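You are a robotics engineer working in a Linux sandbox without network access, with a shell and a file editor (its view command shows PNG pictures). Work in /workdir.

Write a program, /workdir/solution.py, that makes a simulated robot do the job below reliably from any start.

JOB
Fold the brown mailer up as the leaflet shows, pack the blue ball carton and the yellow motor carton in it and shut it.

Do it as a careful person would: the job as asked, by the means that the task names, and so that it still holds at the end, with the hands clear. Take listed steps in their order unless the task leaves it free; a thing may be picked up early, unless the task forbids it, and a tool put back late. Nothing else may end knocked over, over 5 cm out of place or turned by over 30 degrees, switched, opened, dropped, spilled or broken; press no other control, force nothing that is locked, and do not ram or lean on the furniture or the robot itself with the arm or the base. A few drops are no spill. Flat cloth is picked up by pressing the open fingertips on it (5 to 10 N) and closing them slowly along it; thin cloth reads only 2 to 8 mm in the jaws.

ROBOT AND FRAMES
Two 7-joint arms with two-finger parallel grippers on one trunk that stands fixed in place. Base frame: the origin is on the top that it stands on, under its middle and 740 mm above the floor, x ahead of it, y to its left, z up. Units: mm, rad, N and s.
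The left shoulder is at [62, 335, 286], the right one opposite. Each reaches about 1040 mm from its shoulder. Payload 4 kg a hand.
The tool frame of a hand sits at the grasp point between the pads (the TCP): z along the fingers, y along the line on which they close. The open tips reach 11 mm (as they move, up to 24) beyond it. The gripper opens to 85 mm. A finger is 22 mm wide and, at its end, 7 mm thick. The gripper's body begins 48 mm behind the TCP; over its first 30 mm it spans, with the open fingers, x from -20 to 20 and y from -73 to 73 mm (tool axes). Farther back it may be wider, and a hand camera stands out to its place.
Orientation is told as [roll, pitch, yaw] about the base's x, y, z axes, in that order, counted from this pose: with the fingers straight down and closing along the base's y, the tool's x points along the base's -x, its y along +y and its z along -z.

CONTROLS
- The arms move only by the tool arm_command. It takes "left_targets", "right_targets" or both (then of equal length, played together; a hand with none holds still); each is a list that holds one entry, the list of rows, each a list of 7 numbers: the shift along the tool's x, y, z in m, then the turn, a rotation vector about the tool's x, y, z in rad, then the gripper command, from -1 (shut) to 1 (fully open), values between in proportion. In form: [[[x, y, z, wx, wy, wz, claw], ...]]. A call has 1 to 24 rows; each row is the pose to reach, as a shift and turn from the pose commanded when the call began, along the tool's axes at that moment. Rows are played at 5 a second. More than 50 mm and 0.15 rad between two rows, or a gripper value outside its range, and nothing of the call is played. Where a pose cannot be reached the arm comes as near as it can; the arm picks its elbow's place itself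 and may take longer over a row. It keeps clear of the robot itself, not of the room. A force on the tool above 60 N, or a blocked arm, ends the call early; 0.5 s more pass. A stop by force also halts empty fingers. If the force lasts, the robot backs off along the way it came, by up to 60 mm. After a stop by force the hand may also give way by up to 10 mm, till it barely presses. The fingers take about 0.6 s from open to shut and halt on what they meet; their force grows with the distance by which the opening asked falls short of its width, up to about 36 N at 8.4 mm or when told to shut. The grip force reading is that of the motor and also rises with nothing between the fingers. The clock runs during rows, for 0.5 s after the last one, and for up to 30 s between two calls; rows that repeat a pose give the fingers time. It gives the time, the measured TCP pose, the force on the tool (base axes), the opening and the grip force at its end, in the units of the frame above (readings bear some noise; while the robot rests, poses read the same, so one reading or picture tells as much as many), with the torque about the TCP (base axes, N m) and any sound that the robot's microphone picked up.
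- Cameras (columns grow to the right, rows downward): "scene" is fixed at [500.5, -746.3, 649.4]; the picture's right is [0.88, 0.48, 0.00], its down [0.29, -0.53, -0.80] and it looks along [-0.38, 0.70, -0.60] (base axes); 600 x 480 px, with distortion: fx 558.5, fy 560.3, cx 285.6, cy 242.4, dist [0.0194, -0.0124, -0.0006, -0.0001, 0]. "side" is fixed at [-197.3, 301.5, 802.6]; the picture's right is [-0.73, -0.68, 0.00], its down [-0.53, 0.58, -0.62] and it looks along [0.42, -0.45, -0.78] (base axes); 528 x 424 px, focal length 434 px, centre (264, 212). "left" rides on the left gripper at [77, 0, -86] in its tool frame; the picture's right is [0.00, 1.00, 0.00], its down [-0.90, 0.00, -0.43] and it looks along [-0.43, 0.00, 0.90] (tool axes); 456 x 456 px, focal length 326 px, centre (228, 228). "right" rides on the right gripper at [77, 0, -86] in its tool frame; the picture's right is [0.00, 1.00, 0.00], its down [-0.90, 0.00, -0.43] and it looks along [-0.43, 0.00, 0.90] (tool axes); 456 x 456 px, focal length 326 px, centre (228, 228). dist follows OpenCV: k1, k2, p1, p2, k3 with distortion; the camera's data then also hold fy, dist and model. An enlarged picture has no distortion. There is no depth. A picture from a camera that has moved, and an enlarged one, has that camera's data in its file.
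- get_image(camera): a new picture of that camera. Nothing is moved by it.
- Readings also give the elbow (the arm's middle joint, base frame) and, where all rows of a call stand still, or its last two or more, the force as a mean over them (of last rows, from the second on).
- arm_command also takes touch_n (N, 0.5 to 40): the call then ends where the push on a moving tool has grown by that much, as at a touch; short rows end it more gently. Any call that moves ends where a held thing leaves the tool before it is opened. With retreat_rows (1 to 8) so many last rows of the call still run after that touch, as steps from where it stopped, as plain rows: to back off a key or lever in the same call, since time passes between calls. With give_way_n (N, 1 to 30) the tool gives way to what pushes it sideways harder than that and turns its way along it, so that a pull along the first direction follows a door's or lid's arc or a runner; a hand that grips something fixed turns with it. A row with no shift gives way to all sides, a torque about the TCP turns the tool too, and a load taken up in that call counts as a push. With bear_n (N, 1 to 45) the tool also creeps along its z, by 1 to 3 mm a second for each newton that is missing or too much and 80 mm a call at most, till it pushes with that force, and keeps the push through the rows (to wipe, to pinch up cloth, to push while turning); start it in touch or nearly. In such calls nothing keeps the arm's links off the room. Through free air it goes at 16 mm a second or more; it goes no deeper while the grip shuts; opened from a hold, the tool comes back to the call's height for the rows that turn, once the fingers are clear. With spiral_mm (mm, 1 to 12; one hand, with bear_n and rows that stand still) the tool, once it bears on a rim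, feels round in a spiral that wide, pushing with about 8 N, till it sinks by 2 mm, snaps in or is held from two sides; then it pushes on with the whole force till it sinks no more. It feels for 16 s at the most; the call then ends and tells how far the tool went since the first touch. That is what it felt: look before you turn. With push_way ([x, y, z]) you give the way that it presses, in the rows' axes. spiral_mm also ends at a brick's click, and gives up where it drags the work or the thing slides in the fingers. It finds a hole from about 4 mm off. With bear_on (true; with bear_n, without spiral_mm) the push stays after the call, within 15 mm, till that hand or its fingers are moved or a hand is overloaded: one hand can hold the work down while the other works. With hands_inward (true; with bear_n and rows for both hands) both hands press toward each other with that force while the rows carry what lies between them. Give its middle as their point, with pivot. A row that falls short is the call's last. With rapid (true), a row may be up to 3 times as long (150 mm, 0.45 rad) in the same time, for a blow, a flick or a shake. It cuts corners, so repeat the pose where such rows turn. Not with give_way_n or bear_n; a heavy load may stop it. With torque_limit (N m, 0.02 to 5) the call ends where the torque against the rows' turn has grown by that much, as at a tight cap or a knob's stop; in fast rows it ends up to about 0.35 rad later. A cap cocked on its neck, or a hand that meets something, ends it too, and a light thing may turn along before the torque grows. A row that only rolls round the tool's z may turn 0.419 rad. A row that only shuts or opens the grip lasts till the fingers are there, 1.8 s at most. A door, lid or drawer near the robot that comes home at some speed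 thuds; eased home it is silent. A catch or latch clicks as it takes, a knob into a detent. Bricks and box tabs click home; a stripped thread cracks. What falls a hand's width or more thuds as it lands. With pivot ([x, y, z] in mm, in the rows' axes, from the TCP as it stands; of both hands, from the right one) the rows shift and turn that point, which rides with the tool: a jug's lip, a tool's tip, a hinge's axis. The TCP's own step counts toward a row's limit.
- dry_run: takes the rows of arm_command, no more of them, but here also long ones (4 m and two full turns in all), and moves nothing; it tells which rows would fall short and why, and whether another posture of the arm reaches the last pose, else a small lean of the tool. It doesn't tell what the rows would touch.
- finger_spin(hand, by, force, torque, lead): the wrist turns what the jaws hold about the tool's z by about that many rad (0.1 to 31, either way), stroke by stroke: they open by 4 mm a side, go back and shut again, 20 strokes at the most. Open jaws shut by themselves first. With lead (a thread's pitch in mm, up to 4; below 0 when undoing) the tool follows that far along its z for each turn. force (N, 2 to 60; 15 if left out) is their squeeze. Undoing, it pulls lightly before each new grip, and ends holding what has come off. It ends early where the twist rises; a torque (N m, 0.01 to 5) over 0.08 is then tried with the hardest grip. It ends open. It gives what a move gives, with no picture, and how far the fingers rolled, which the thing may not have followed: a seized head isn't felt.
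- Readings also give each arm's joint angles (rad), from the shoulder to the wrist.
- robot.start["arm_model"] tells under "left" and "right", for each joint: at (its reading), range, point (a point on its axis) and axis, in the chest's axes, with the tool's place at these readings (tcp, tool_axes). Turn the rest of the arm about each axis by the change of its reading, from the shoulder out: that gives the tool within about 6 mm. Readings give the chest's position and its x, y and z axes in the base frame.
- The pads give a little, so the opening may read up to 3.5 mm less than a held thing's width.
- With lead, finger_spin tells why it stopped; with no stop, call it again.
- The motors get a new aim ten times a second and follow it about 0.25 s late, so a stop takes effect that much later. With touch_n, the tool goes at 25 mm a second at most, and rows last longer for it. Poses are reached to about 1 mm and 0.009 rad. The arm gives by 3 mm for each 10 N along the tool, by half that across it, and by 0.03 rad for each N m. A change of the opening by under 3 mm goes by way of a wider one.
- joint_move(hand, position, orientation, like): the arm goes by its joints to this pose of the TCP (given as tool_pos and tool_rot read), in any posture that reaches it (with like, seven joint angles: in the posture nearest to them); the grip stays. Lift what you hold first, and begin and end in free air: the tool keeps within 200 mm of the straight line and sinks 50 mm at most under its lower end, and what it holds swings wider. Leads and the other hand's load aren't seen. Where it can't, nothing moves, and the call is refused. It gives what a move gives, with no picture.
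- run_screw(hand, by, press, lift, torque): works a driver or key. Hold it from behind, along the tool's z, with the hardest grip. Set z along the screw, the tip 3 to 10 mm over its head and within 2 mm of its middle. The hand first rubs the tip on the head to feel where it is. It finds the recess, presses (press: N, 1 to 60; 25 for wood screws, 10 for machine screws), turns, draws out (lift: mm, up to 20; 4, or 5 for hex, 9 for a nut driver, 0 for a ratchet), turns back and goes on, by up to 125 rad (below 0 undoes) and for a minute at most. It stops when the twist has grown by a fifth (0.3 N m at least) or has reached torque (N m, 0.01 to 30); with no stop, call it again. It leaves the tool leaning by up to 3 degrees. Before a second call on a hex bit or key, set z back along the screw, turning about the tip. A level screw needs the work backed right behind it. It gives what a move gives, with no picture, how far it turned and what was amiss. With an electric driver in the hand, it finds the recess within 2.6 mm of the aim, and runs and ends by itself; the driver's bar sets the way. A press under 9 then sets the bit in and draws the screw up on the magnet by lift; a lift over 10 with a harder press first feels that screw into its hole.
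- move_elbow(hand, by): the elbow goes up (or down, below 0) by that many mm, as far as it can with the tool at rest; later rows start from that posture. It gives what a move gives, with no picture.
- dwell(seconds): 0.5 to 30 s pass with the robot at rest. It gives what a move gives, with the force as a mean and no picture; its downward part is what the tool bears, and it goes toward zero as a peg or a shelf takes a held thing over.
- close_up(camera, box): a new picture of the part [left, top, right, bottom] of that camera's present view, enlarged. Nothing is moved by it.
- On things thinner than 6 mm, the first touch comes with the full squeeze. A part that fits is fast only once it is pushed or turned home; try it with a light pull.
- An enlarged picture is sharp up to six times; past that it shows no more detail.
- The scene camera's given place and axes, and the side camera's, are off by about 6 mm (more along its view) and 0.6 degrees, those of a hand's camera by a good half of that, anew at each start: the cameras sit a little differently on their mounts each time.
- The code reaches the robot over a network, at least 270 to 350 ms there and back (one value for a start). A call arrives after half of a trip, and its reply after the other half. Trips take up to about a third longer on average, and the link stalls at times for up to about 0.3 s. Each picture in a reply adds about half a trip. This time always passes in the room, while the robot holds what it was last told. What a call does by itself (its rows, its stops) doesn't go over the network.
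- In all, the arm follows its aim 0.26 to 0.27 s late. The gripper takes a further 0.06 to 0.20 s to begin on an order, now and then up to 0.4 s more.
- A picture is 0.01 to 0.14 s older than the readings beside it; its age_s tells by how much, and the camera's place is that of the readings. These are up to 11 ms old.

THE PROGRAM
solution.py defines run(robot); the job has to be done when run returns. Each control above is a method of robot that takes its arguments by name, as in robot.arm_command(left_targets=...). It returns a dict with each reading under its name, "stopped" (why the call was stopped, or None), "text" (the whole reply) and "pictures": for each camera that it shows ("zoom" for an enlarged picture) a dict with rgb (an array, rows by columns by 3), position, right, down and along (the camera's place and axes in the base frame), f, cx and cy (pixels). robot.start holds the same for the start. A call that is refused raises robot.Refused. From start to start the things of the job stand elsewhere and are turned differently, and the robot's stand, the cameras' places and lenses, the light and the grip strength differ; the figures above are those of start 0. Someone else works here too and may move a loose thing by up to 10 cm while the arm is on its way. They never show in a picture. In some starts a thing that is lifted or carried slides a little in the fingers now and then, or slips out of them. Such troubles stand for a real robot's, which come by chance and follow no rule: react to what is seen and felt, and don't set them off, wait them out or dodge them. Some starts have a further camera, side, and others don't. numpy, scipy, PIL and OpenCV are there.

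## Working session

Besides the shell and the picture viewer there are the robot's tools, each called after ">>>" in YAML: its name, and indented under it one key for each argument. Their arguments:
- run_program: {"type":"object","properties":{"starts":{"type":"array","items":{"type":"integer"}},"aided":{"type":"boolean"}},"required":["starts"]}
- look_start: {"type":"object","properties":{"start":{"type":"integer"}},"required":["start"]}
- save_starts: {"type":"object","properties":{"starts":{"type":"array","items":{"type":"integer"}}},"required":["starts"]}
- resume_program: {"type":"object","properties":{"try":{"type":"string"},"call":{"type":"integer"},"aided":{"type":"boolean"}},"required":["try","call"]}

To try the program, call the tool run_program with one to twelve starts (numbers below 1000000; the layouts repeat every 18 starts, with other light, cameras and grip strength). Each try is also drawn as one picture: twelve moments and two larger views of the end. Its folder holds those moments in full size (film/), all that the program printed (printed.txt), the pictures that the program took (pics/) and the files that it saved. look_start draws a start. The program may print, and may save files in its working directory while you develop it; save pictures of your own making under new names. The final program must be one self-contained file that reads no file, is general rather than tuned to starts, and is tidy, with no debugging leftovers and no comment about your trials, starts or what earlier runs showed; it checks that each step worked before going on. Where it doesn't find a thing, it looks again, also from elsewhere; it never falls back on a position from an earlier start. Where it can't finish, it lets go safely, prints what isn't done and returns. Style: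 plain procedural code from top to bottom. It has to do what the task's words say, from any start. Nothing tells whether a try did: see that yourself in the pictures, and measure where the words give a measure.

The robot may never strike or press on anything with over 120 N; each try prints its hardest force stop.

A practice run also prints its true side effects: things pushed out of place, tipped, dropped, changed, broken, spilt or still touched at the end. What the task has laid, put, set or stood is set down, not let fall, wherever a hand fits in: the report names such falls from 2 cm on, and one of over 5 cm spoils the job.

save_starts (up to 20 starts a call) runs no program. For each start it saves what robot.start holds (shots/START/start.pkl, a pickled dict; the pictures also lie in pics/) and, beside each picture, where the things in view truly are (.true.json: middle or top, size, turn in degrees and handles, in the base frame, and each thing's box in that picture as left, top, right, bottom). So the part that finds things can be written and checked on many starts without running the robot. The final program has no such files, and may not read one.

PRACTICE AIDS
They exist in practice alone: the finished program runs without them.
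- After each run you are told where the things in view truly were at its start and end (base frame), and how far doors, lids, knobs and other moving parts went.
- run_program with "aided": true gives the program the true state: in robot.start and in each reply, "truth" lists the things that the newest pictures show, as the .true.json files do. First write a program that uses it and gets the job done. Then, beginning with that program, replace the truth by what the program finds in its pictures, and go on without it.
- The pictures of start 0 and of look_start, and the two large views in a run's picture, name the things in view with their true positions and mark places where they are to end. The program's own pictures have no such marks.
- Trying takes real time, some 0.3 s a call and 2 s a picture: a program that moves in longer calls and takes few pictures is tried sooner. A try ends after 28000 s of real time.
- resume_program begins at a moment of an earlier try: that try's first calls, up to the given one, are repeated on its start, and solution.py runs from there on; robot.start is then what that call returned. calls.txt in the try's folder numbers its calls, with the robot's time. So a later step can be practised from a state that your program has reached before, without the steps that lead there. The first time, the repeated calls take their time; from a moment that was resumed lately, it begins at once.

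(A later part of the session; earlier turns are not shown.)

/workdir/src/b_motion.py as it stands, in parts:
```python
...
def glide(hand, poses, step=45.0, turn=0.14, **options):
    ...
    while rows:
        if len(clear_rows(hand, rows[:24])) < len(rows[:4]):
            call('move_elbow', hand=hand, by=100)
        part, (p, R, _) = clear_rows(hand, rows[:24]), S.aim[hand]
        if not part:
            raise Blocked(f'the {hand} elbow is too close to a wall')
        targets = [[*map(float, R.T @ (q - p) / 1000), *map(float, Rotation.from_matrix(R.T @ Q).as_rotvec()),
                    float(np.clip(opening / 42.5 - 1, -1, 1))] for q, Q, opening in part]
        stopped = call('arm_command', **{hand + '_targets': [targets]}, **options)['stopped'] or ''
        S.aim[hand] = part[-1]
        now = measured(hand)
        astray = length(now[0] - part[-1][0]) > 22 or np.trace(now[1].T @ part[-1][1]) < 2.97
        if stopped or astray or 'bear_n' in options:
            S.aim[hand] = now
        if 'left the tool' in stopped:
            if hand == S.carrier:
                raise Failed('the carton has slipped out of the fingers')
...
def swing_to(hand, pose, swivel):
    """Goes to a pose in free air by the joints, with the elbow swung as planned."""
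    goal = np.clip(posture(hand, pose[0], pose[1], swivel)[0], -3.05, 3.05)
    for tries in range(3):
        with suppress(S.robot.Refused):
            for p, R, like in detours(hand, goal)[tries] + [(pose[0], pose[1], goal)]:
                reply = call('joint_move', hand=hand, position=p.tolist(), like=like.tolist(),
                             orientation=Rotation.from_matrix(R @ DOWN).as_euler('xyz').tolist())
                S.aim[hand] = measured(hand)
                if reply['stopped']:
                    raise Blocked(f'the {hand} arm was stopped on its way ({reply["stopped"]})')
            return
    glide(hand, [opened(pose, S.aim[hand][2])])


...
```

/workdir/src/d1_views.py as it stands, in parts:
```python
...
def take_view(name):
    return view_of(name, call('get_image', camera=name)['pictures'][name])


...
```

>>> run_program:
  starts: [1009,1015,1016,1020,1024,1025,1019,1017,1023,1012,1014,1021]
  aided: false

```text
start 1009: the program ran to its end; ended at 1069 s after 478 calls; force stops 0; side effects: none; picture: runs/045_start1009/film.png
truly, at the start (base frame, mm): brown mailer middle [246.0, -104.0, 2.0], turned 81.0 degrees; blue ball carton middle [267.0, 330.0, 13.0], turned 109.0 degrees; brown mailer inside top [242.0, -103.0, 3.0], turned 81.0 degrees; yellow motor carton middle [197.0, 299.0, 14.0], turned 119.0 degrees; brown mailer right front ear middle [345.0, -4.0, 2.0], turned to -0.0 degrees (shut 90.0, open 0.0); brown mailer front wall middle [329.0, -117.0, 2.0], turned to -0.0 degrees (shut 90.0, open 0.0); brown mailer right outer wall middle [265.0, 18.0, 2.0], turned to 0.0 degrees (shut 90.0, open 0.0); brown mailer right wall top middle [270.0, 52.0, 2.0], turned to -0.0 degrees (shut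 90.0, open 0.0); brown mailer right inner wall middle [275.0, 85.0, 2.0], turned to -0.0 degrees (shut 90.0, open 0.0); brown mailer left front ear middle [311.0, -229.0, 2.0], turned to -0.0 degrees (shut 90.0, open 0.0); brown mailer right back ear middle [181.0, 21.0, 2.0], turned to 0.0 degrees (shut 90.0, open 0.0); brown mailer back wall middle [162.0, -91.0, 2.0], turned to -0.0 degrees (shut 90.0, open 0.0); brown mailer left outer wall middle [227.0, -227.0, 2.0], turned to 0.0 degrees (shut 90.0, open 0.0); order tray middle [232.0, 315.0, 5.0], turned 114.0 degrees; brown mailer left wall top middle [222.0, -260.0, 2.0], turned to -0.0 degrees (shut 90.0, open 0.0); brown mailer left back ear middle [146.0, -204.0, 2.0], turned to 0.0 degrees (shut 90.0, open 0.0)
truly, at the end (base frame, mm): brown mailer left wall top middle [325.0, -201.0, 63.0], turned to 85.5 degrees (shut 90.0, open 0.0); brown mailer left lid wing middle [314.0, -200.0, 38.0], turned to 98.4 degrees (shut 90.0, open 0.0); brown mailer back wall middle [229.0, -242.0, 32.0], turned to 91.3 degrees (shut 90.0, open 0.0); brown mailer left outer wall middle [329.0, -201.0, 32.0], turned to 89.6 degrees (shut 90.0, open 0.0); brown mailer left inner wall middle [321.0, -200.0, 33.0], turned to 93.8 degrees (shut 90.0, open 0.0); brown mailer lid middle [236.0, -190.0, 60.0], turned to 91.3 degrees (shut 90.0, open 0.0); brown mailer right wall top middle [146.0, -178.0, 62.0], turned to 92.7 degrees (shut 90.0, open 0.0); brown mailer tuck flap middle [242.0, -138.0, 31.0], turned to 88.3 degrees (shut 90.0, open 0.0); brown mailer front wall middle [242.0, -135.0, 32.0], turned to 89.1 degrees (shut 90.0, open 0.0); brown mailer right inner wall middle [150.0, -179.0, 32.0], turned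 to 86.6 degrees (shut 90.0, open 0.0); order tray middle [232.0, 315.0, 5.0], turned 114.0 degrees; brown mailer right outer wall middle [143.0, -178.0, 32.0], turned to 89.6 degrees (shut 90.0, open 0.0)
truly, parts that move: brown mailer right front ear turns from 90 (shut) to 0 (open) degrees: -0 at the start, -10.6 to 145 on the way, 89.5 at the end; brown mailer front wall turns from 90 (shut) to 0 (open) degrees: -0 at the start, -0 to 140 on the way, 89.1 at the end; brown mailer right outer wall turns from 90 (shut) to 0 (open) degrees: 0 at the start, 0 to 90.4 on the way, 89.6 at the end; brown mailer right wall top turns from 90 (shut) to 0 (open) degrees: -0 at the start, -0 to 99.5 on the way, 92.7 at the end; brown mailer right inner wall turns from 90 (shut) to 0 (open) degrees: -0 at the start, -0 to 107.5 on the way, 86.6 at the end; brown mailer left front ear turns from 90 (shut) to 0 (open) degrees: -0 at the start, -10.6 to 139 on the way, 89.5 at the end; brown mailer right back ear turns from 90 (shut) to 0 (open) degrees: 0 at the start, -69.4 to 150.3 on the way, 89.5 at the end; brown mailer back wall turns from 90 (shut) to 0 (open) degrees: -0 at the start, -0.6 to 159.9 on the way, 91.3 at the end
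The mailer is folded, packed and shut.

start 1015: the program ran to its end; ended at 343 s after 125 calls; force stops 0; side effects: spares mailer on the floor; picture: runs/045_start1015/film.png
truly, at the start (base frame, mm): brown mailer middle [265.0, 201.0, 2.0], turned 96.0 degrees; blue ball carton middle [171.0, 616.0, 13.0], turned 146.0 degrees; brown mailer inside top [261.0, 200.0, 3.0], turned 96.0 degrees; yellow motor carton middle [133.0, 549.0, 14.0], turned 155.0 degrees; brown mailer left front ear middle [360.0, 97.0, 2.0], turned to -0.0 degrees (shut 90.0, open 0.0); brown mailer left inner wall middle [286.0, 11.0, 2.0], turned to -0.0 degrees (shut 90.0, open 0.0); brown mailer left wall top middle [282.0, 44.0, 2.0], turned to -0.0 degrees (shut 90.0, open 0.0); brown mailer left outer wall middle [279.0, 78.0, 2.0], turned to 0.0 degrees (shut 90.0, open 0.0); order tray middle [152.0, 583.0, 5.0], turned 150.0 degrees; brown mailer front wall middle [349.0, 210.0, 2.0], turned to -0.0 degrees (shut 90.0, open 0.0); brown mailer left back ear middle [195.0, 79.0, 2.0], turned to 0.0 degrees (shut 90.0, open 0.0); brown mailer back wall middle [181.0, 192.0, 2.0], turned to -0.0 degrees (shut 90.0, open 0.0); brown mailer left lid wing middle [110.0, 79.0, 2.0], turned to 0.0 degrees (shut 90.0, open 0.0); brown mailer right front ear middle [336.0, 323.0, 2.0], turned to -0.0 degrees (shut 90.0, open 0.0); brown mailer lid middle [99.0, 183.0, 2.0], turned to -0.0 degrees (shut 90.0, open 0.0); brown mailer right outer wall middle [252.0, 324.0, 2.0], turned to 0.0 degrees (shut 90.0, open 0.0)
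truly, at the end (base frame, mm): brown mailer middle [1138.0, 247.0, -738.0], turned 27.0 degrees; blue ball carton middle [171.0, 616.0, 13.0], turned 146.0 degrees; brown mailer inside top [1136.0, 251.0, -737.0], turned 27.0 degrees; yellow motor carton middle [133.0, 549.0, 14.0], turned 155.0 degrees; order tray middle [152.0, 583.0, 5.0], turned 150.0 degrees
truly, parts that move: brown mailer left front ear turns from 90 (shut) to 0 (open) degrees: -0 at the start, -15.5 to -0 on the way, -2.5 at the end; brown mailer left inner wall turns from 90 (shut) to 0 (open) degrees: -0 at the start, -0 to 5.4 on the way, 1 at the end; brown mailer left wall top turns from 90 (shut) to 0 (open) degrees: -0 at the start, -0 to 9.4 on the way, 0.9 at the end; brown mailer left outer wall turns from 90 (shut) to 0 (open) degrees: 0 at the start, -0.3 to 2.6 on the way, -0.3 at the end; brown mailer front wall turns from 90 (shut) to 0 (open) degrees: -0 at the start, -0 to 142.1 on the way, 82.5 at the end; brown mailer left back ear turns from 90 (shut) to 0 (open) degrees: 0 at the start, 0 to 1.4 on the way, 1.2 at the end; brown mailer back wall turns from 90 (shut) to 0 (open) degrees: -0 at the start, -0.4 to 72.9 on the way, 35 at the end; brown mailer left lid wing turns from 90 (shut) to 0 (open) degrees: 0 at the start, 0 to 0.7 on the way, 0.7 at the end
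Trying again, since the right hand did not get through.
Trying again, since the mailer was not found, or does not look as it should.
Trying again, since the mailer was not found, or does not look as it should.
Trying again, since the mailer was not found, or does not look as it should.
Stopped, since the mailer was not found, or does not look as it should. Not done: raising the back wall, folding in the first two ears, folding in the other two ears, locking the first side wall, locking the other side wall, packing the blue carton, packing the yellow carton, folding the first wing, folding the other wing, shutting the lid.

start 1016: the program ran to its end; ended at 1060 s after 460 calls; force stops 0; side effects: none; picture: runs/045_start1016/film.png
truly, at the start (base frame, mm): brown mailer middle [260.0, -197.0, 2.0], turned 85.0 degrees; blue ball carton middle [82.0, 139.0, 13.0], turned 67.0 degrees; brown mailer inside top [256.0, -197.0, 3.0], turned 85.0 degrees; yellow motor carton middle [10.0, 162.0, 14.0], turned 77.0 degrees; brown mailer left front ear middle [333.0, -318.0, 2.0], turned to -0.0 degrees (shut 90.0, open 0.0); brown mailer front wall middle [344.0, -205.0, 2.0], turned to -0.0 degrees (shut 90.0, open 0.0); brown mailer left outer wall middle [249.0, -321.0, 2.0], turned to 0.0 degrees (shut 90.0, open 0.0); brown mailer left wall top middle [246.0, -355.0, 2.0], turned to -0.0 degrees (shut 90.0, open 0.0); brown mailer left inner wall middle [243.0, -388.0, 2.0], turned to -0.0 degrees (shut 90.0, open 0.0); brown mailer right front ear middle [353.0, -91.0, 2.0], turned to -0.0 degrees (shut 90.0, open 0.0); brown mailer right inner wall middle [276.0, -7.0, 2.0], turned to -0.0 degrees (shut 90.0, open 0.0); brown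 mailer left back ear middle [167.0, -303.0, 2.0], turned to 0.0 degrees (shut 90.0, open 0.0); brown mailer right wall top middle [274.0, -40.0, 2.0], turned to -0.0 degrees (shut 90.0, open 0.0); brown mailer right outer wall middle [271.0, -74.0, 2.0], turned to 0.0 degrees (shut 90.0, open 0.0); brown mailer back wall middle [175.0, -190.0, 2.0], turned to -0.0 degrees (shut 90.0, open 0.0)
truly, at the end (base frame, mm): brown mailer middle [240.0, -190.0, 2.0], turned 176.0 degrees; brown mailer left wall top middle [330.0, -196.0, 63.0], turned to 86.4 degrees (shut 90.0, open 0.0); brown mailer left outer wall middle [334.0, -196.0, 32.0], turned to 89.6 degrees (shut 90.0, open 0.0); brown mailer left lid wing middle [319.0, -196.0, 38.0], turned to 98.9 degrees (shut 90.0, open 0.0); brown mailer left inner wall middle [327.0, -196.0, 33.0], turned to 92.9 degrees (shut 90.0, open 0.0); brown mailer back wall middle [237.0, -244.0, 32.0], turned to 91.3 degrees (shut 90.0, open 0.0); brown mailer lid middle [240.0, -191.0, 60.0], turned to 91.3 degrees (shut 90.0, open 0.0); brown mailer front wall middle [244.0, -136.0, 32.0], turned to 89.1 degrees (shut 90.0, open 0.0); brown mailer tuck flap middle [244.0, -139.0, 31.0], turned to 88.3 degrees (shut 90.0, open 0.0)
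truly, parts that move: brown mailer left front ear turns from 90 (shut) to 0 (open) degrees: -0 at the start, -12.7 to 140.8 on the way, 89.5 at the end; brown mailer front wall turns from 90 (shut) to 0 (open) degrees: -0 at the start, -0 to 141 on the way, 89.1 at the end; brown mailer left outer wall turns from 90 (shut) to 0 (open) degrees: 0 at the start, -0.1 to 90.4 on the way, 89.6 at the end; brown mailer left wall top turns from 90 (shut) to 0 (open) degrees: -0 at the start, -0 to 98 on the way, 86.4 at the end; brown mailer left inner wall turns from 90 (shut) to 0 (open) degrees: -0 at the start, -0 to 110.7 on the way, 92.9 at the end; brown mailer right front ear turns from 90 (shut) to 0 (open) degrees: -0 at the start, -12.7 to 144.3 on the way, 89.5 at the end; brown mailer right inner wall turns from 90 (shut) to 0 (open) degrees: -0 at the start, -0 to 109.7 on the way, 89.7 at the end; brown mailer left back ear turns from 90 (shut) to 0 (open) degrees: 0 at the start, -60.7 to 152.2 on the way, 89.5 at the end
Trying again, since the left hand did not get through (stopped in row 8 (left hand): the arm was blocked; the commanded pose is now the measured one).
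The mailer is folded, packed and shut.

start 1020: the program ran to its end; ended at 1077 s after 497 calls; force stops 1, the hardest at 60 N; side effects: none; picture: runs/045_start1020/film.png
truly, at the start (base frame, mm): brown mailer middle [223.0, -202.0, 2.0], turned 99.0 degrees; blue ball carton middle [226.0, 159.0, 13.0], turned -128.0 degrees; brown mailer inside top [219.0, -202.0, 3.0], turned 99.0 degrees; yellow motor carton middle [290.0, 117.0, 14.0], turned -119.0 degrees; brown mailer left front ear middle [322.0, -302.0, 2.0], turned to -0.0 degrees (shut 90.0, open 0.0); order tray middle [258.0, 138.0, 5.0], turned -124.0 degrees; brown mailer right front ear middle [288.0, -77.0, 2.0], turned to -0.0 degrees (shut 90.0, open 0.0); brown mailer left inner wall middle [251.0, -391.0, 2.0], turned to -0.0 degrees (shut 90.0, open 0.0); brown mailer left wall top middle [246.0, -358.0, 2.0], turned to -0.0 degrees (shut 90.0, open 0.0); brown mailer front wall middle [306.0, -189.0, 2.0], turned to -0.0 degrees (shut 90.0, open 0.0); brown mailer left outer wall middle [241.0, -324.0, 2.0], turned to 0.0 degrees (shut 90.0, open 0.0); brown mailer right inner wall middle [195.0, -13.0, 2.0], turned to -0.0 degrees (shut 90.0, open 0.0); brown mailer right wall top middle [200.0, -46.0, 2.0], turned to -0.0 degrees (shut 90.0, open 0.0); brown mailer right outer wall middle [205.0, -79.0, 2.0], turned to 0.0 degrees (shut 90.0, open 0.0); brown mailer left back ear middle [158.0, -326.0, 2.0], turned to 0.0 degrees (shut 90.0, open 0.0)
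truly, at the end (base frame, mm): brown mailer middle [240.0, -147.0, 2.0], turned 176.0 degrees; brown mailer left wall top middle [330.0, -154.0, 63.0], turned to 88.5 degrees (shut 90.0, open 0.0); brown mailer left lid wing middle [318.0, -154.0, 38.0], turned to 98.6 degrees (shut 90.0, open 0.0); brown mailer lid middle [240.0, -147.0, 60.0], turned to 91.3 degrees (shut 90.0, open 0.0); brown mailer left outer wall middle [333.0, -154.0, 32.0], turned to 89.5 degrees (shut 90.0, open 0.0); brown mailer left inner wall middle [326.0, -154.0, 33.0], turned to 90.8 degrees (shut 90.0, open 0.0); brown mailer back wall middle [236.0, -200.0, 32.0], turned to 91.3 degrees (shut 90.0, open 0.0); order tray middle [258.0, 138.0, 5.0], turned -124.0 degrees; brown mailer right wall top middle [150.0, -140.0, 63.0], turned to 89.9 degrees (shut 90.0, open 0.0); brown mailer tuck flap middle [244.0, -96.0, 31.0], turned to 88.3 degrees (shut 90.0, open 0.0); brown mailer front wall middle [244.0, -93.0, 32.0], turned to 89.1 degrees (shut 90.0, open 0.0); brown mailer right inner wall middle [154.0, -140.0, 33.0], turned to 89.4 degrees (shut 90.0, open 0.0); brown mailer right outer wall middle [147.0, -140.0, 32.0], turned to 89.5 degrees (shut 90.0, open 0.0)
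truly, parts that move: brown mailer left front ear turns from 90 (shut) to 0 (open) degrees: -0 at the start, -14.3 to 145.4 on the way, 89.5 at the end; brown mailer right front ear turns from 90 (shut) to 0 (open) degrees: -0 at the start, -14.3 to 144.7 on the way, 89.5 at the end; brown mailer left inner wall turns from 90 (shut) to 0 (open) degrees: -0 at the start, -0.1 to 108.6 on the way, 90.8 at the end; brown mailer left wall top turns from 90 (shut) to 0 (open) degrees: -0 at the start, -0.1 to 98.2 on the way, 88.5 at the end; brown mailer front wall turns from 90 (shut) to 0 (open) degrees: -0 at the start, -0 to 141.8 on the way, 89.1 at the end; brown mailer left outer wall turns from 90 (shut) to 0 (open) degrees: 0 at the start, -1.6 to 90.4 on the way, 89.5 at the end; brown mailer right inner wall turns from 90 (shut) to 0 (open) degrees: -0 at the start, -0 to 107.6 on the way, 89.4 at the end; brown mailer right wall top turns from 90 (shut) to 0 (open) degrees: -0 at the start, -0 to 98.5 on the way, 89.9 at the end
Trying again, since the right hand did not get through (stopped in row 12 (left hand): the force on the tool passed its limit at 60 N (the readings are from after the stop); the commanded pose is now the measured one).
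The mailer is folded, packed and shut.

start 1024: the program ran to its end; ended at 947 s after 439 calls; force stops 0; side effects: none; picture: runs/045_start1024/film.png
truly, at the start (base frame, mm): brown mailer middle [273.0, -153.0, 2.0], turned 77.0 degrees; blue ball carton middle [226.0, 251.0, 13.0], turned -78.0 degrees; brown mailer inside top [269.0, -152.0, 3.0], turned 77.0 degrees; yellow motor carton middle [299.0, 273.0, 14.0], turned -68.0 degrees; brown mailer right front ear middle [380.0, -61.0, 2.0], turned to -0.0 degrees (shut 90.0, open 0.0); brown mailer front wall middle [355.0, -172.0, 2.0], turned to -0.0 degrees (shut 90.0, open 0.0); brown mailer right outer wall middle [301.0, -32.0, 2.0], turned to 0.0 degrees (shut 90.0, open 0.0); brown mailer right wall top middle [309.0, 1.0, 2.0], turned to -0.0 degrees (shut 90.0, open 0.0); brown mailer right inner wall middle [316.0, 33.0, 2.0], turned to -0.0 degrees (shut 90.0, open 0.0); brown mailer left front ear middle [328.0, -283.0, 2.0], turned to -0.0 degrees (shut 90.0, open 0.0); brown mailer right back ear middle [218.0, -24.0, 2.0], turned to 0.0 degrees (shut 90.0, open 0.0); brown mailer left outer wall middle [245.0, -274.0, 2.0], turned to 0.0 degrees (shut 90.0, open 0.0); brown mailer back wall middle [191.0, -134.0, 2.0], turned to -0.0 degrees (shut 90.0, open 0.0); brown mailer left wall top middle [238.0, -307.0, 2.0], turned to -0.0 degrees (shut 90.0, open 0.0); order tray middle [262.0, 262.0, 5.0], turned -73.0 degrees; brown mailer left back ear middle [167.0, -245.0, 2.0], turned to 0.0 degrees (shut 90.0, open 0.0)
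truly, at the end (base frame, mm): brown mailer left wall top middle [335.0, -265.0, 63.0], turned to 89.4 degrees (shut 90.0, open 0.0); brown mailer left outer wall middle [334.0, -269.0, 32.0], turned to 89.5 degrees (shut 90.0, open 0.0); brown mailer left lid wing middle [336.0, -254.0, 38.0], turned to 98.0 degrees (shut 90.0, open 0.0); brown mailer left inner wall middle [336.0, -262.0, 33.0], turned to 89.9 degrees (shut 90.0, open 0.0); brown mailer right wall top middle [371.0, -89.0, 63.0], turned to 88.3 degrees (shut 90.0, open 0.0); brown mailer lid middle [353.0, -177.0, 60.0], turned to 91.3 degrees (shut 90.0, open 0.0); brown mailer right outer wall middle [372.0, -85.0, 32.0], turned to 89.5 degrees (shut 90.0, open 0.0); brown mailer right lid wing middle [368.0, -99.0, 38.0], turned to 96.5 degrees (shut 90.0, open 0.0); brown mailer right inner wall middle [370.0, -92.0, 33.0], turned to 91.0 degrees (shut 90.0, open 0.0); brown mailer front wall middle [407.0, -188.0, 32.0], turned to 89.1 degrees (shut 90.0, open 0.0); brown mailer tuck flap middle [404.0, -187.0, 31.0], turned to 88.3 degrees (shut 90.0, open 0.0); brown mailer back wall middle [301.0, -166.0, 32.0], turned to 91.3 degrees (shut 90.0, open 0.0); order tray middle [262.0, 262.0, 5.0], turned -73.0 degrees
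truly, parts that move: brown mailer right front ear turns from 90 (shut) to 0 (open) degrees: -0 at the start, -12.3 to 142.7 on the way, 89.5 at the end; brown mailer front wall turns from 90 (shut) to 0 (open) degrees: -0 at the start, -0 to 140.8 on the way, 89.1 at the end; brown mailer right outer wall turns from 90 (shut) to 0 (open) degrees: 0 at the start, -0.3 to 90.4 on the way, 89.5 at the end; brown mailer right wall top turns from 90 (shut) to 0 (open) degrees: -0 at the start, -0 to 98.7 on the way, 88.3 at the end; brown mailer right inner wall turns from 90 (shut) to 0 (open) degrees: -0 at the start, -0 to 107.6 on the way, 91 at the end; brown mailer left front ear turns from 90 (shut) to 0 (open) degrees: -0 at the start, -12.3 to 147 on the way, 89.5 at the end; brown mailer right back ear turns from 90 (shut) to 0 (open) degrees: 0 at the start, -74.4 to 152.4 on the way, 89.5 at the end; brown mailer left outer wall turns from 90 (shut) to 0 (open) degrees: 0 at the start, 0 to 90.4 on the way, 89.5 at the end
The mailer is folded, packed and shut.

start 1025: the program ran to its end; ended at 1073 s after 479 calls; force stops 0; side effects: none; picture: runs/045_start1025/film.png
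truly, at the start (base frame, mm): brown mailer middle [297.0, -142.0, 2.0], turned 73.0 degrees; blue ball carton middle [191.0, 200.0, 13.0], turned -11.0 degrees; brown mailer inside top [293.0, -141.0, 3.0], turned 73.0 degrees; yellow motor carton middle [199.0, 275.0, 14.0], turned -2.0 degrees; brown mailer front wall middle [377.0, -167.0, 2.0], turned to -0.0 degrees (shut 90.0, open 0.0); brown mailer left front ear middle [343.0, -275.0, 2.0], turned to -0.0 degrees (shut 90.0, open 0.0); brown mailer right front ear middle [410.0, -58.0, 2.0], turned to -0.0 degrees (shut 90.0, open 0.0); brown mailer right inner wall middle [353.0, 40.0, 2.0], turned to -0.0 degrees (shut 90.0, open 0.0); brown mailer left outer wall middle [260.0, -261.0, 2.0], turned to 0.0 degrees (shut 90.0, open 0.0); brown mailer right wall top middle [344.0, 9.0, 2.0], turned to -0.0 degrees (shut 90.0, open 0.0); brown mailer left wall top middle [250.0, -293.0, 2.0], turned to -0.0 degrees (shut 90.0, open 0.0); brown mailer right outer wall middle [334.0, -24.0, 2.0], turned to 0.0 degrees (shut 90.0, open 0.0); brown mailer left inner wall middle [241.0, -325.0, 2.0], turned to -0.0 degrees (shut 90.0, open 0.0); order tray middle [195.0, 237.0, 5.0], turned -6.0 degrees; brown mailer back wall middle [216.0, -117.0, 2.0], turned to -0.0 degrees (shut 90.0, open 0.0); brown mailer right back ear middle [251.0, -9.0, 2.0], turned to 0.0 degrees (shut 90.0, open 0.0)
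truly, at the end (base frame, mm): brown mailer right wall top middle [330.0, -244.0, 63.0], turned to 90.7 degrees (shut 90.0, open 0.0); brown mailer left wall top middle [346.0, -64.0, 63.0], turned to 88.2 degrees (shut 90.0, open 0.0); brown mailer right lid wing middle [332.0, -233.0, 38.0], turned to 96.6 degrees (shut 90.0, open 0.0); brown mailer right outer wall middle [330.0, -247.0, 32.0], turned to 89.5 degrees (shut 90.0, open 0.0); brown mailer right inner wall middle [331.0, -240.0, 32.0], turned to 88.6 degrees (shut 90.0, open 0.0); brown mailer lid middle [338.0, -154.0, 60.0], turned to 91.2 degrees (shut 90.0, open 0.0); brown mailer back wall middle [391.0, -159.0, 32.0], turned to 91.3 degrees (shut 90.0, open 0.0); brown mailer left outer wall middle [346.0, -61.0, 32.0], turned to 89.5 degrees (shut 90.0, open 0.0); brown mailer left inner wall middle [345.0, -68.0, 33.0], turned to 91.1 degrees (shut 90.0, open 0.0); brown mailer tuck flap middle [287.0, -150.0, 31.0], turned to 88.4 degrees (shut 90.0, open 0.0); brown mailer front wall middle [284.0, -150.0, 32.0], turned to 89.1 degrees (shut 90.0, open 0.0); order tray middle [195.0, 238.0, 5.0], turned -6.0 degrees
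truly, parts that move: brown mailer front wall turns from 90 (shut) to 0 (open) degrees: -0 at the start, -0 to 141.5 on the way, 89.1 at the end; brown mailer left front ear turns from 90 (shut) to 0 (open) degrees: -0 at the start, -13.8 to 143.5 on the way, 89.5 at the end; brown mailer right front ear turns from 90 (shut) to 0 (open) degrees: -0 at the start, -13.8 to 144.6 on the way, 89.5 at the end; brown mailer right inner wall turns from 90 (shut) to 0 (open) degrees: -0 at the start, -0 to 108.8 on the way, 88.6 at the end; brown mailer left outer wall turns from 90 (shut) to 0 (open) degrees: 0 at the start, 0 to 90.5 on the way, 89.5 at the end; brown mailer right wall top turns from 90 (shut) to 0 (open) degrees: -0 at the start, -0 to 98.8 on the way, 90.7 at the end; brown mailer left wall top turns from 90 (shut) to 0 (open) degrees: -0 at the start, -0 to 99.1 on the way, 88.2 at the end; brown mailer right outer wall turns from 90 (shut) to 0 (open) degrees: 0 at the start, -0.2 to 90.4 on the way, 89.5 at the end
The mailer is folded, packed and shut.

start 1019: the program ran to its end; ended at 1407 s after 612 calls; force stops 1, the hardest at 60 N; side effects: none; picture: runs/045_start1019/film.png
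truly, at the start (base frame, mm): brown mailer middle [38.0, -157.0, 2.0], turned -93.0 degrees; blue ball carton middle [132.0, -586.0, 13.0], turned -108.0 degrees; brown mailer inside top [42.0, -157.0, 3.0], turned -93.0 degrees; yellow motor carton middle [206.0, -604.0, 14.0], turned -99.0 degrees; mailer leaflet middle [422.0, -35.0, 133.0], turned -74.0 degrees; order tray middle [169.0, -595.0, 5.0], turned -103.0 degrees; brown mailer right inner wall middle [28.0, -348.0, 2.0], turned to -0.0 degrees (shut 90.0, open 0.0); brown mailer tuck flap middle [285.0, -170.0, 2.0], turned to -0.0 degrees (shut 90.0, open 0.0); brown mailer right wall top middle [30.0, -315.0, 2.0], turned to -0.0 degrees (shut 90.0, open 0.0); brown mailer left lid wing middle [211.0, -62.0, 2.0], turned to 0.0 degrees (shut 90.0, open 0.0)
truly, at the end (base frame, mm): brown mailer middle [215.0, -183.0, 2.0], turned 177.0 degrees; mailer leaflet middle [422.0, -35.0, 133.0], turned -74.0 degrees; brown mailer left wall top middle [305.0, -188.0, 63.0], turned to 88.6 degrees (shut 90.0, open 0.0); brown mailer left lid wing middle [293.0, -188.0, 38.0], turned to 99.4 degrees (shut 90.0, open 0.0); brown mailer left outer wall middle [309.0, -188.0, 32.0], turned to 89.5 degrees (shut 90.0, open 0.0); brown mailer left inner wall middle [302.0, -187.0, 33.0], turned to 90.7 degrees (shut 90.0, open 0.0); brown mailer lid middle [215.0, -183.0, 60.0], turned to 91.3 degrees (shut 90.0, open 0.0); brown mailer back wall middle [212.0, -236.0, 32.0], turned to 91.3 degrees (shut 90.0, open 0.0); brown mailer tuck flap middle [218.0, -131.0, 31.0], turned to 88.3 degrees (shut 90.0, open 0.0); brown mailer right wall top middle [125.0, -178.0, 62.0], turned to 91.6 degrees (shut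 90.0, open 0.0); brown mailer front wall middle [218.0, -128.0, 32.0], turned to 89.1 degrees (shut 90.0, open 0.0); brown mailer right lid wing middle [136.0, -180.0, 38.0], turned to 96.5 degrees (shut 90.0, open 0.0); brown mailer right inner wall middle [129.0, -178.0, 32.0], turned to 87.7 degrees (shut 90.0, open 0.0); brown mailer right outer wall middle [122.0, -178.0, 32.0], turned to 89.6 degrees (shut 90.0, open 0.0)
truly, parts that move: brown mailer right inner wall turns from 90 (shut) to 0 (open) degrees: -0 at the start, -0.1 to 109.4 on the way, 87.7 at the end; brown mailer tuck flap turns from 90 (shut) to 0 (open) degrees: -0 at the start, -0.2 to 115.8 on the way, 88.3 at the end; brown mailer right wall top turns from 90 (shut) to 0 (open) degrees: -0 at the start, -0.1 to 99.1 on the way, 91.6 at the end; brown mailer left lid wing turns from 90 (shut) to 0 (open) degrees: 0 at the start, -0.9 to 169.9 on the way, 99.4 at the end; brown mailer back wall turns from 90 (shut) to 0 (open) degrees: -0 at the start, -0.7 to 157.2 on the way, 91.3 at the end; brown mailer lid turns from 90 (shut) to 0 (open) degrees: -0 at the start, -3.5 to 91.3 on the way, 91.3 at the end; brown mailer right back ear turns from 90 (shut) to 0 (open) degrees: 0 at the start, -60.3 to 149.4 on the way, 89.5 at the end; brown mailer right lid wing turns from 90 (shut) to 0 (open) degrees: 0 at the start, 0 to 165.5 on the way, 96.5 at the end
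Trying again, since the right hand did not get through (stopped in row 13 (left hand): the force on the tool passed its limit at 60 N (the readings are from after the stop); the commanded pose is now the measured one).
The mailer is folded, packed and shut.

start 1017: the program ran to its end; ended at 1081 s after 492 calls; force stops 0; side effects: none; picture: runs/045_start1017/film.png
truly, at the start (base frame, mm): brown mailer middle [149.0, 158.0, 2.0], turned 51.0 degrees; blue ball carton middle [97.0, 605.0, 13.0], turned -146.0 degrees; brown mailer inside top [145.0, 160.0, 3.0], turned 51.0 degrees; yellow motor carton middle [144.0, 546.0, 14.0], turned -137.0 degrees; order tray middle [121.0, 576.0, 5.0], turned -142.0 degrees; brown mailer front wall middle [214.0, 105.0, 2.0], turned to -0.0 degrees (shut 90.0, open 0.0); brown mailer right front ear middle [285.0, 194.0, 2.0], turned to -0.0 degrees (shut 90.0, open 0.0); brown mailer left front ear middle [142.0, 17.0, 2.0], turned to -0.0 degrees (shut 90.0, open 0.0); brown mailer right outer wall middle [226.0, 254.0, 2.0], turned to 0.0 degrees (shut 90.0, open 0.0); brown mailer right wall top middle [248.0, 281.0, 2.0], turned to -0.0 degrees (shut 90.0, open 0.0); brown mailer right inner wall middle [268.0, 307.0, 2.0], turned to -0.0 degrees (shut 90.0, open 0.0); brown mailer left outer wall middle [71.0, 61.0, 2.0], turned to 0.0 degrees (shut 90.0, open 0.0); brown mailer left wall top middle [49.0, 35.0, 2.0], turned to -0.0 degrees (shut 90.0, open 0.0); brown mailer back wall middle [83.0, 211.0, 2.0], turned to -0.0 degrees (shut 90.0, open 0.0); brown mailer left inner wall middle [29.0, 9.0, 2.0], turned to -0.0 degrees (shut 90.0, open 0.0); brown mailer right back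 ear middle [155.0, 299.0, 2.0], turned to 0.0 degrees (shut 90.0, open 0.0)
truly, at the end (base frame, mm): brown mailer middle [187.0, -211.0, 2.0], turned -162.0 degrees; polish jar lid middle [33.0, -775.0, 6.0], turned 90.0 degrees; polish jar middle [33.0, -852.0, 23.0], turned 10.0 degrees
truly, parts that move: brown mailer front wall turns from 90 (shut) to 0 (open) degrees: -0 at the start, -0 to 140.7 on the way, 89.1 at the end; brown mailer right front ear turns from 90 (shut) to 0 (open) degrees: -0 at the start, -12 to 148.4 on the way, 89.5 at the end; brown mailer left front ear turns from 90 (shut) to 0 (open) degrees: -0 at the start, -12 to 144.9 on the way, 89.5 at the end; brown mailer right outer wall turns from 90 (shut) to 0 (open) degrees: 0 at the start, -1.7 to 90.4 on the way, 89.6 at the end; brown mailer right wall top turns from 90 (shut) to 0 (open) degrees: -0 at the start, -0.1 to 97.8 on the way, 86.2 at the end; brown mailer right inner wall turns from 90 (shut) to 0 (open) degrees: -0 at the start, -0.1 to 109.6 on the way, 93.1 at the end; brown mailer left outer wall turns from 90 (shut) to 0 (open) degrees: 0 at the start, -0.2 to 90.4 on the way, 89.6 at the end; brown mailer left wall top turns from 90 (shut) to 0 (open) degrees: -0 at the start, -0.1 to 98.6 on the way, 91.7 at the end
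The mailer is folded, packed and shut.

start 1023: the program ran to its end; ended at 1294 s after 531 calls; force stops 0; side effects: none; picture: runs/045_start1023/film.png
truly, at the start (base frame, mm): brown mailer middle [48.0, -158.0, 2.0], turned -92.0 degrees; blue ball carton middle [262.0, -527.0, 13.0], turned 5.0 degrees; brown mailer inside top [52.0, -158.0, 3.0], turned -92.0 degrees; yellow motor carton middle [249.0, -452.0, 14.0], turned 14.0 degrees; mailer leaflet middle [454.0, -242.0, 133.0], turned -92.0 degrees; brown mailer tuck flap middle [294.0, -167.0, 2.0], turned to -0.0 degrees (shut 90.0, open 0.0); order tray middle [256.0, -490.0, 5.0], turned 10.0 degrees; brown mailer left lid wing middle [219.0, -60.0, 2.0], turned to 0.0 degrees (shut 90.0, open 0.0); brown mailer lid middle [215.0, -164.0, 2.0], turned to -0.0 degrees (shut 90.0, open 0.0); brown mailer right lid wing middle [212.0, -268.0, 2.0], turned to 0.0 degrees (shut 90.0, open 0.0); brown mailer left back ear middle [135.0, -47.0, 2.0], turned to 0.0 degrees (shut 90.0, open 0.0); brown mailer back wall middle [132.0, -161.0, 2.0], turned to -0.0 degrees (shut 90.0, open 0.0)
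truly, at the end (base frame, mm): brown mailer middle [332.0, 310.0, 2.0], turned 62.0 degrees; blue ball carton middle [262.0, -527.0, 13.0], turned 5.0 degrees; brown mailer inside top [328.0, 312.0, 3.0], turned 62.0 degrees; yellow motor carton middle [249.0, -452.0, 14.0], turned 14.0 degrees; brown mailer right lid wing middle [322.0, 434.0, 115.0], turned to 0.9 degrees (shut 90.0, open 0.0); mailer leaflet middle [454.0, -242.0, 133.0], turned -92.0 degrees; brown mailer tuck flap middle [264.0, 347.0, 193.0], turned to 0.7 degrees (shut 90.0, open 0.0); brown mailer right wall top middle [374.0, 390.0, 63.0], turned to 86.4 degrees (shut 90.0, open 0.0); brown mailer lid middle [272.0, 342.0, 114.0], turned to -1.1 degrees (shut 90.0, open 0.0); brown mailer right back ear middle [345.0, 405.0, 33.0], turned to 89.4 degrees (shut 90.0, open 0.0); brown mailer right outer wall middle [376.0, 392.0, 32.0], turned to 89.5 degrees (shut 90.0, open 0.0); brown mailer right inner wall middle [373.0, 386.0, 33.0], turned to 92.9 degrees (shut 90.0, open 0.0); brown mailer back wall middle [281.0, 337.0, 32.0], turned to 83.7 degrees (shut 90.0, open 0.0); brown mailer front wall middle [379.0, 285.0, 32.0], turned to 90.7 degrees (shut 90.0, open 0.0); brown mailer left lid wing middle [223.0, 250.0, 115.0], turned to -0.2 degrees (shut 90.0, open 0.0); brown mailer left inner wall middle [245.0, 149.0, 30.0], turned to -0.0 degrees (shut 90.0, open 0.0)
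truly, parts that move: brown mailer tuck flap turns from 90 (shut) to 0 (open) degrees: -0 at the start, -0 to 2.5 on the way, 0.7 at the end; brown mailer left lid wing turns from 90 (shut) to 0 (open) degrees: 0 at the start, -0.2 to 0.9 on the way, -0.2 at the end; brown mailer lid turns from 90 (shut) to 0 (open) degrees: -0 at the start, -5 to 9.4 on the way, -1.1 at the end; brown mailer right lid wing turns from 90 (shut) to 0 (open) degrees: 0 at the start, 0 to 6.7 on the way, 0.9 at the end; brown mailer left back ear turns from 90 (shut) to 0 (open) degrees: 0 at the start, -69.1 to 148.7 on the way, 66.3 at the end; brown mailer back wall turns from 90 (shut) to 0 (open) degrees: -0 at the start, -0 to 159.8 on the way, 83.7 at the end; brown mailer left outer wall turns from 90 (shut) to 0 (open) degrees: 0 at the start, -0.1 to 11.1 on the way, 4.9 at the end; brown mailer left inner wall turns from 90 (shut) to 0 (open) degrees: -0 at the start, -0.8 to 6.2 on the way, -0 at the end
Trying again, since the tabs of a side wall did not click home.
Trying again, since the tabs of a side wall did not click home.
Trying again, since the tabs of a side wall did not click home.
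Trying again, since the tabs of a side wall did not click home.
Stopped, since the tabs of a side wall did not click home. Not done: locking the other side wall, packing the blue carton, packing the yellow carton, folding the first wing, folding the other wing, shutting the lid.

start 1012: the program ran to its end; ended at 970 s after 444 calls; force stops 0; side effects: none; picture: runs/045_start1012/film.png
truly, at the start (base frame, mm): brown mailer middle [223.0, -62.0, 2.0], turned 72.0 degrees; blue ball carton middle [403.0, 282.0, 13.0], turned -122.0 degrees; brown mailer inside top [219.0, -60.0, 3.0], turned 72.0 degrees; yellow motor carton middle [471.0, 247.0, 14.0], turned -112.0 degrees; order tray middle [437.0, 264.0, 5.0], turned -117.0 degrees; brown mailer front wall middle [303.0, -87.0, 2.0], turned to -0.0 degrees (shut 90.0, open 0.0); brown mailer right front ear middle [337.0, 21.0, 2.0], turned to -0.0 degrees (shut 90.0, open 0.0); brown mailer left front ear middle [268.0, -195.0, 2.0], turned to -0.0 degrees (shut 90.0, open 0.0); brown mailer right inner wall middle [282.0, 120.0, 2.0], turned to -0.0 degrees (shut 90.0, open 0.0); brown mailer right outer wall middle [261.0, 57.0, 2.0], turned to 0.0 degrees (shut 90.0, open 0.0); brown mailer right wall top middle [272.0, 89.0, 2.0], turned to -0.0 degrees (shut 90.0, open 0.0); brown mailer left outer wall middle [185.0, -180.0, 2.0], turned to 0.0 degrees (shut 90.0, open 0.0); brown mailer left wall top middle [175.0, -212.0, 2.0], turned to -0.0 degrees (shut 90.0, open 0.0); brown mailer back wall middle [143.0, -36.0, 2.0], turned to -0.0 degrees (shut 90.0, open 0.0); brown mailer left inner wall middle [165.0, -243.0, 2.0], turned to -0.0 degrees (shut 90.0, open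 0.0)
truly, at the end (base frame, mm): brown mailer middle [335.0, 2.0, 2.0], turned 174.0 degrees; order tray middle [437.0, 264.0, 5.0], turned -117.0 degrees; brown mailer front wall middle [341.0, 56.0, 32.0], turned to 89.1 degrees (shut 90.0, open 0.0); brown mailer tuck flap middle [341.0, 53.0, 31.0], turned to 88.3 degrees (shut 90.0, open 0.0); brown mailer back wall middle [329.0, -51.0, 32.0], turned to 91.3 degrees (shut 90.0, open 0.0); brown mailer lid middle [335.0, 2.0, 60.0], turned to 91.3 degrees (shut 90.0, open 0.0); brown mailer left wall top middle [425.0, -8.0, 63.0], turned to 88.5 degrees (shut 90.0, open 0.0); brown mailer right wall top middle [245.0, 12.0, 63.0], turned to 87.9 degrees (shut 90.0, open 0.0); brown mailer left lid wing middle [414.0, -8.0, 38.0], turned to 96.1 degrees (shut 90.0, open 0.0); brown mailer right lid wing middle [256.0, 10.0, 38.0], turned to 95.8 degrees (shut 90.0, open 0.0); brown mailer left inner wall middle [421.0, -8.0, 33.0], turned to 90.8 degrees (shut 90.0, open 0.0); brown mailer left outer wall middle [428.0, -9.0, 32.0], turned to 89.5 degrees (shut 90.0, open 0.0); brown mailer right inner wall middle [249.0, 12.0, 33.0], turned to 91.4 degrees (shut 90.0, open 0.0); brown mailer right outer wall middle [242.0, 12.0, 32.0], turned to 89.5 degrees (shut 90.0, open 0.0)
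truly, parts that move: brown mailer front wall turns from 90 (shut) to 0 (open) degrees: -0 at the start, -0 to 139.3 on the way, 89.1 at the end; brown mailer right front ear turns from 90 (shut) to 0 (open) degrees: -0 at the start, -9.2 to 145 on the way, 89.5 at the end; brown mailer left front ear turns from 90 (shut) to 0 (open) degrees: -0 at the start, -9.2 to 148.9 on the way, 89.5 at the end; brown mailer right inner wall turns from 90 (shut) to 0 (open) degrees: -0 at the start, -0 to 105.7 on the way, 91.4 at the end; brown mailer right outer wall turns from 90 (shut) to 0 (open) degrees: 0 at the start, 0 to 90.4 on the way, 89.5 at the end; brown mailer right wall top turns from 90 (shut) to 0 (open) degrees: -0 at the start, -0 to 92.7 on the way, 87.9 at the end; brown mailer left outer wall turns from 90 (shut) to 0 (open) degrees: 0 at the start, -0.2 to 90.4 on the way, 89.5 at the end; brown mailer left wall top turns from 90 (shut) to 0 (open) degrees: -0 at the start, -0 to 98.1 on the way, 88.5 at the end
The mailer is folded, packed and shut.

start 1014: the program ran to its end; ended at 1046 s after 475 calls; force stops 0; side effects: none; picture: runs/045_start1014/film.png
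truly, at the start (base frame, mm): brown mailer middle [189.0, -193.0, 2.0], turned 37.0 degrees; blue ball carton middle [457.0, 121.0, 13.0], turned -57.0 degrees; brown mailer inside top [187.0, -190.0, 3.0], turned 37.0 degrees; yellow motor carton middle [517.0, 167.0, 14.0], turned -48.0 degrees; order tray middle [487.0, 144.0, 5.0], turned -52.0 degrees; brown mailer right front ear middle [330.0, -192.0, 2.0], turned to -0.0 degrees (shut 90.0, open 0.0); brown mailer right inner wall middle [343.0, -79.0, 2.0], turned to -0.0 degrees (shut 90.0, open 0.0); brown mailer right wall top middle [316.0, -99.0, 2.0], turned to -0.0 degrees (shut 90.0, open 0.0); brown mailer front wall middle [240.0, -261.0, 2.0], turned to -0.0 degrees (shut 90.0, open 0.0); brown mailer right outer wall middle [289.0, -119.0, 2.0], turned to 0.0 degrees (shut 90.0, open 0.0); brown mailer right back ear middle [231.0, -59.0, 2.0], turned to 0.0 degrees (shut 90.0, open 0.0); brown mailer right lid wing middle [173.0, 4.0, 2.0], turned to 0.0 degrees (shut 90.0, open 0.0); brown mailer left front ear middle [148.0, -328.0, 2.0], turned to -0.0 degrees (shut 90.0, open 0.0); brown mailer back wall middle [139.0, -125.0, 2.0], turned to -0.0 degrees (shut 90.0, open 0.0)
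truly, at the end (base frame, mm): brown mailer middle [223.0, -67.0, 2.0], turned -66.0 degrees; brown mailer right wall top middle [260.0, -149.0, 62.0], turned to 92.2 degrees (shut 90.0, open 0.0); brown mailer right lid wing middle [256.0, -139.0, 38.0], turned to 98.2 degrees (shut 90.0, open 0.0); brown mailer lid middle [223.0, -67.0, 60.0], turned to 91.3 degrees (shut 90.0, open 0.0); brown mailer left wall top middle [186.0, 15.0, 63.0], turned to 90.6 degrees (shut 90.0, open 0.0); brown mailer right outer wall middle [261.0, -152.0, 32.0], turned to 89.6 degrees (shut 90.0, open 0.0); brown mailer right inner wall middle [258.0, -146.0, 32.0], turned to 87.1 degrees (shut 90.0, open 0.0); brown mailer back wall middle [272.0, -45.0, 32.0], turned to 91.3 degrees (shut 90.0, open 0.0); brown mailer left lid wing middle [192.0, 6.0, 38.0], turned to 97.0 degrees (shut 90.0, open 0.0); brown mailer left outer wall middle [185.0, 18.0, 32.0], turned to 89.5 degrees (shut 90.0, open 0.0); brown mailer left inner wall middle [188.0, 12.0, 32.0], turned to 88.7 degrees (shut 90.0, open 0.0); order tray middle [487.0, 144.0, 5.0], turned -52.0 degrees; brown mailer tuck flap middle [176.0, -88.0, 31.0], turned to 88.3 degrees (shut 90.0, open 0.0); brown mailer front wall middle [173.0, -89.0, 32.0], turned to 89.1 degrees (shut 90.0, open 0.0)
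truly, parts that move: brown mailer right front ear turns from 90 (shut) to 0 (open) degrees: -0 at the start, -10.7 to 144 on the way, 89.5 at the end; brown mailer right inner wall turns from 90 (shut) to 0 (open) degrees: -0 at the start, -0 to 106.4 on the way, 87.1 at the end; brown mailer right wall top turns from 90 (shut) to 0 (open) degrees: -0 at the start, -0 to 99.1 on the way, 92.2 at the end; brown mailer front wall turns from 90 (shut) to 0 (open) degrees: -0 at the start, -0 to 140.1 on the way, 89.1 at the end; brown mailer right outer wall turns from 90 (shut) to 0 (open) degrees: 0 at the start, 0 to 90.4 on the way, 89.6 at the end; brown mailer right back ear turns from 90 (shut) to 0 (open) degrees: 0 at the start, -69.2 to 149.6 on the way, 89.5 at the end; brown mailer right lid wing turns from 90 (shut) to 0 (open) degrees: 0 at the start, 0 to 168.1 on the way, 98.2 at the end; brown mailer left front ear turns from 90 (shut) to 0 (open) degrees: -0 at the start, -10.7 to 147.5 on the way, 89.5 at the end
The mailer is folded, packed and shut.

start 1021: the program ran to its end; ended at 1074 s after 474 calls; force stops 0; side effects: none; picture: runs/045_start1021/film.png
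truly, at the start (base frame, mm): brown mailer middle [167.0, -169.0, 2.0], turned 42.0 degrees; blue ball carton middle [429.0, 180.0, 13.0], turned 121.0 degrees; brown mailer inside top [164.0, -166.0, 3.0], turned 42.0 degrees; yellow motor carton middle [367.0, 135.0, 14.0], turned 130.0 degrees; order tray middle [398.0, 158.0, 5.0], turned 126.0 degrees; brown mailer right inner wall middle [308.0, -40.0, 2.0], turned to -0.0 degrees (shut 90.0, open 0.0); brown mailer right wall top middle [283.0, -63.0, 2.0], turned to -0.0 degrees (shut 90.0, open 0.0); brown mailer right front ear middle [307.0, -154.0, 2.0], turned to -0.0 degrees (shut 90.0, open 0.0); brown mailer right outer wall middle [258.0, -86.0, 2.0], turned to 0.0 degrees (shut 90.0, open 0.0); brown mailer front wall middle [223.0, -231.0, 2.0], turned to -0.0 degrees (shut 90.0, open 0.0); brown mailer right back ear middle [195.0, -31.0, 2.0], turned to 0.0 degrees (shut 90.0, open 0.0); brown mailer right lid wing middle [131.0, 25.0, 2.0], turned to 0.0 degrees (shut 90.0, open 0.0)
truly, at the end (base frame, mm): order tray middle [398.0, 158.0, 5.0], turned 126.0 degrees; brown mailer left wall top middle [407.0, -38.0, 63.0], turned to 89.1 degrees (shut 90.0, open 0.0); brown mailer back wall middle [306.0, -66.0, 32.0], turned to 91.3 degrees (shut 90.0, open 0.0); brown mailer lid middle [320.0, -15.0, 60.0], turned to 91.3 degrees (shut 90.0, open 0.0); brown mailer left lid wing middle [396.0, -36.0, 38.0], turned to 98.3 degrees (shut 90.0, open 0.0); brown mailer front wall middle [333.0, 38.0, 32.0], turned to 89.1 degrees (shut 90.0, open 0.0); brown mailer tuck flap middle [333.0, 35.0, 31.0], turned to 88.3 degrees (shut 90.0, open 0.0); brown mailer left inner wall middle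 [403.0, -37.0, 33.0], turned to 90.2 degrees (shut 90.0, open 0.0); brown mailer left outer wall middle [410.0, -38.0, 32.0], turned to 89.5 degrees (shut 90.0, open 0.0); brown mailer right wall top middle [232.0, 8.0, 63.0], turned to 85.3 degrees (shut 90.0, open 0.0); brown mailer right inner wall middle [236.0, 7.0, 33.0], turned to 94.0 degrees (shut 90.0, open 0.0); brown mailer right outer wall middle [229.0, 9.0, 32.0], turned to 89.6 degrees (shut 90.0, open 0.0)
truly, parts that move: brown mailer right inner wall turns from 90 (shut) to 0 (open) degrees: -0 at the start, -0 to 105.1 on the way, 94 at the end; brown mailer right wall top turns from 90 (shut) to 0 (open) degrees: -0 at the start, -0.1 to 98 on the way, 85.3 at the end; brown mailer right front ear turns from 90 (shut) to 0 (open) degrees: -0 at the start, -10.2 to 146.3 on the way, 89.5 at the end; brown mailer right outer wall turns from 90 (shut) to 0 (open) degrees: 0 at the start, 0 to 90.4 on the way, 89.6 at the end; brown mailer front wall turns from 90 (shut) to 0 (open) degrees: -0 at the start, -0 to 139.8 on the way, 89.1 at the end; brown mailer right back ear turns from 90 (shut) to 0 (open) degrees: 0 at the start, -62.7 to 151.3 on the way, 89.5 at the end; brown mailer right lid wing turns from 90 (shut) to 0 (open) degrees: 0 at the start, 0 to 164.9 on the way, 96.3 at the end; brown mailer back wall turns from 90 (shut) to 0 (open) degrees: -0 at the start, -0.7 to 158 on the way, 91.3 at the end
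The mailer is folded, packed and shut.
```

```bash
cd /workdir
cp -r src /tmp/src_045; ls runs/045_start1015 runs/045_start1015/film; sed -n 55,125p runs/045_start1015/calls.txt | tr '\n' ';' | sed 's/arm_command/A/g; s/get_image/i/g; s/joint_move/J/g'
```

```text
runs/045_start1015:
calls.txt
film
film.png
pics
printed.txt
solution.py

runs/045_start1015/film:
00_0s.png
01_17s.png
02_40s.png
03_72s.png
04_84s.png
05_113s.png
06_136s.png
07_178s.png
08_205s.png
09_261s.png
10_298s.png
11_343s.png
55 137.4 s A;56 139.6 s A;57 139.9 s i;58 140.5 s i;59 141.1 s i;60 141.6 s i;61 162.9 s J;62 168.3 s J;63 168.7 s i;64 169.2 s i;65 169.6 s i;66 170.2 s i;67 172.8 s A;68 175.6 s A;69 178.2 s A;70 180.3 s A;71 182.4 s A;72 183.5 s A;73 183.9 s i;74 184.4 s i;75 184.8 s i;76 187.8 s A;77 190.8 s J;78 193.3 s A;79 194.9 s A;80 199.0 s A;81 201.5 s A;82 203.7 s A;83 205.4 s A;84 211.0 s A;85 213.8 s A;86 217.6 s dwell;87 221.0 s A;88 226.8 s A;89 228.3 s A;90 230.2 s A;91 231.7 s A;92 233.7 s A;93 235.6 s A;94 238.8 s J;95 239.2 s i;96 239.9 s i;97 240.4 s i;98 250.9 s J;99 251.3 s i;100 260.7 s J;101 261.0 s i;102 268.3 s i;103 268.8 s i;104 269.3 s i;105 269.8 s i;106 278.6 s J;107 279.1 s i;108 289.3 s J;109 289.6 s i;110 298.1 s i;111 298.7 s i;112 299.2 s i;113 299.8 s i;114 307.6 s J;115 308.0 s i;116 316.1 s J;117 316.4 s i;118 323.3 s i;119 323.8 s i;120 324.3 s i;121 324.7 s i;122 332.5 s J;123 332.9 s i;124 342.8 s J;125 343.1 s i;
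```

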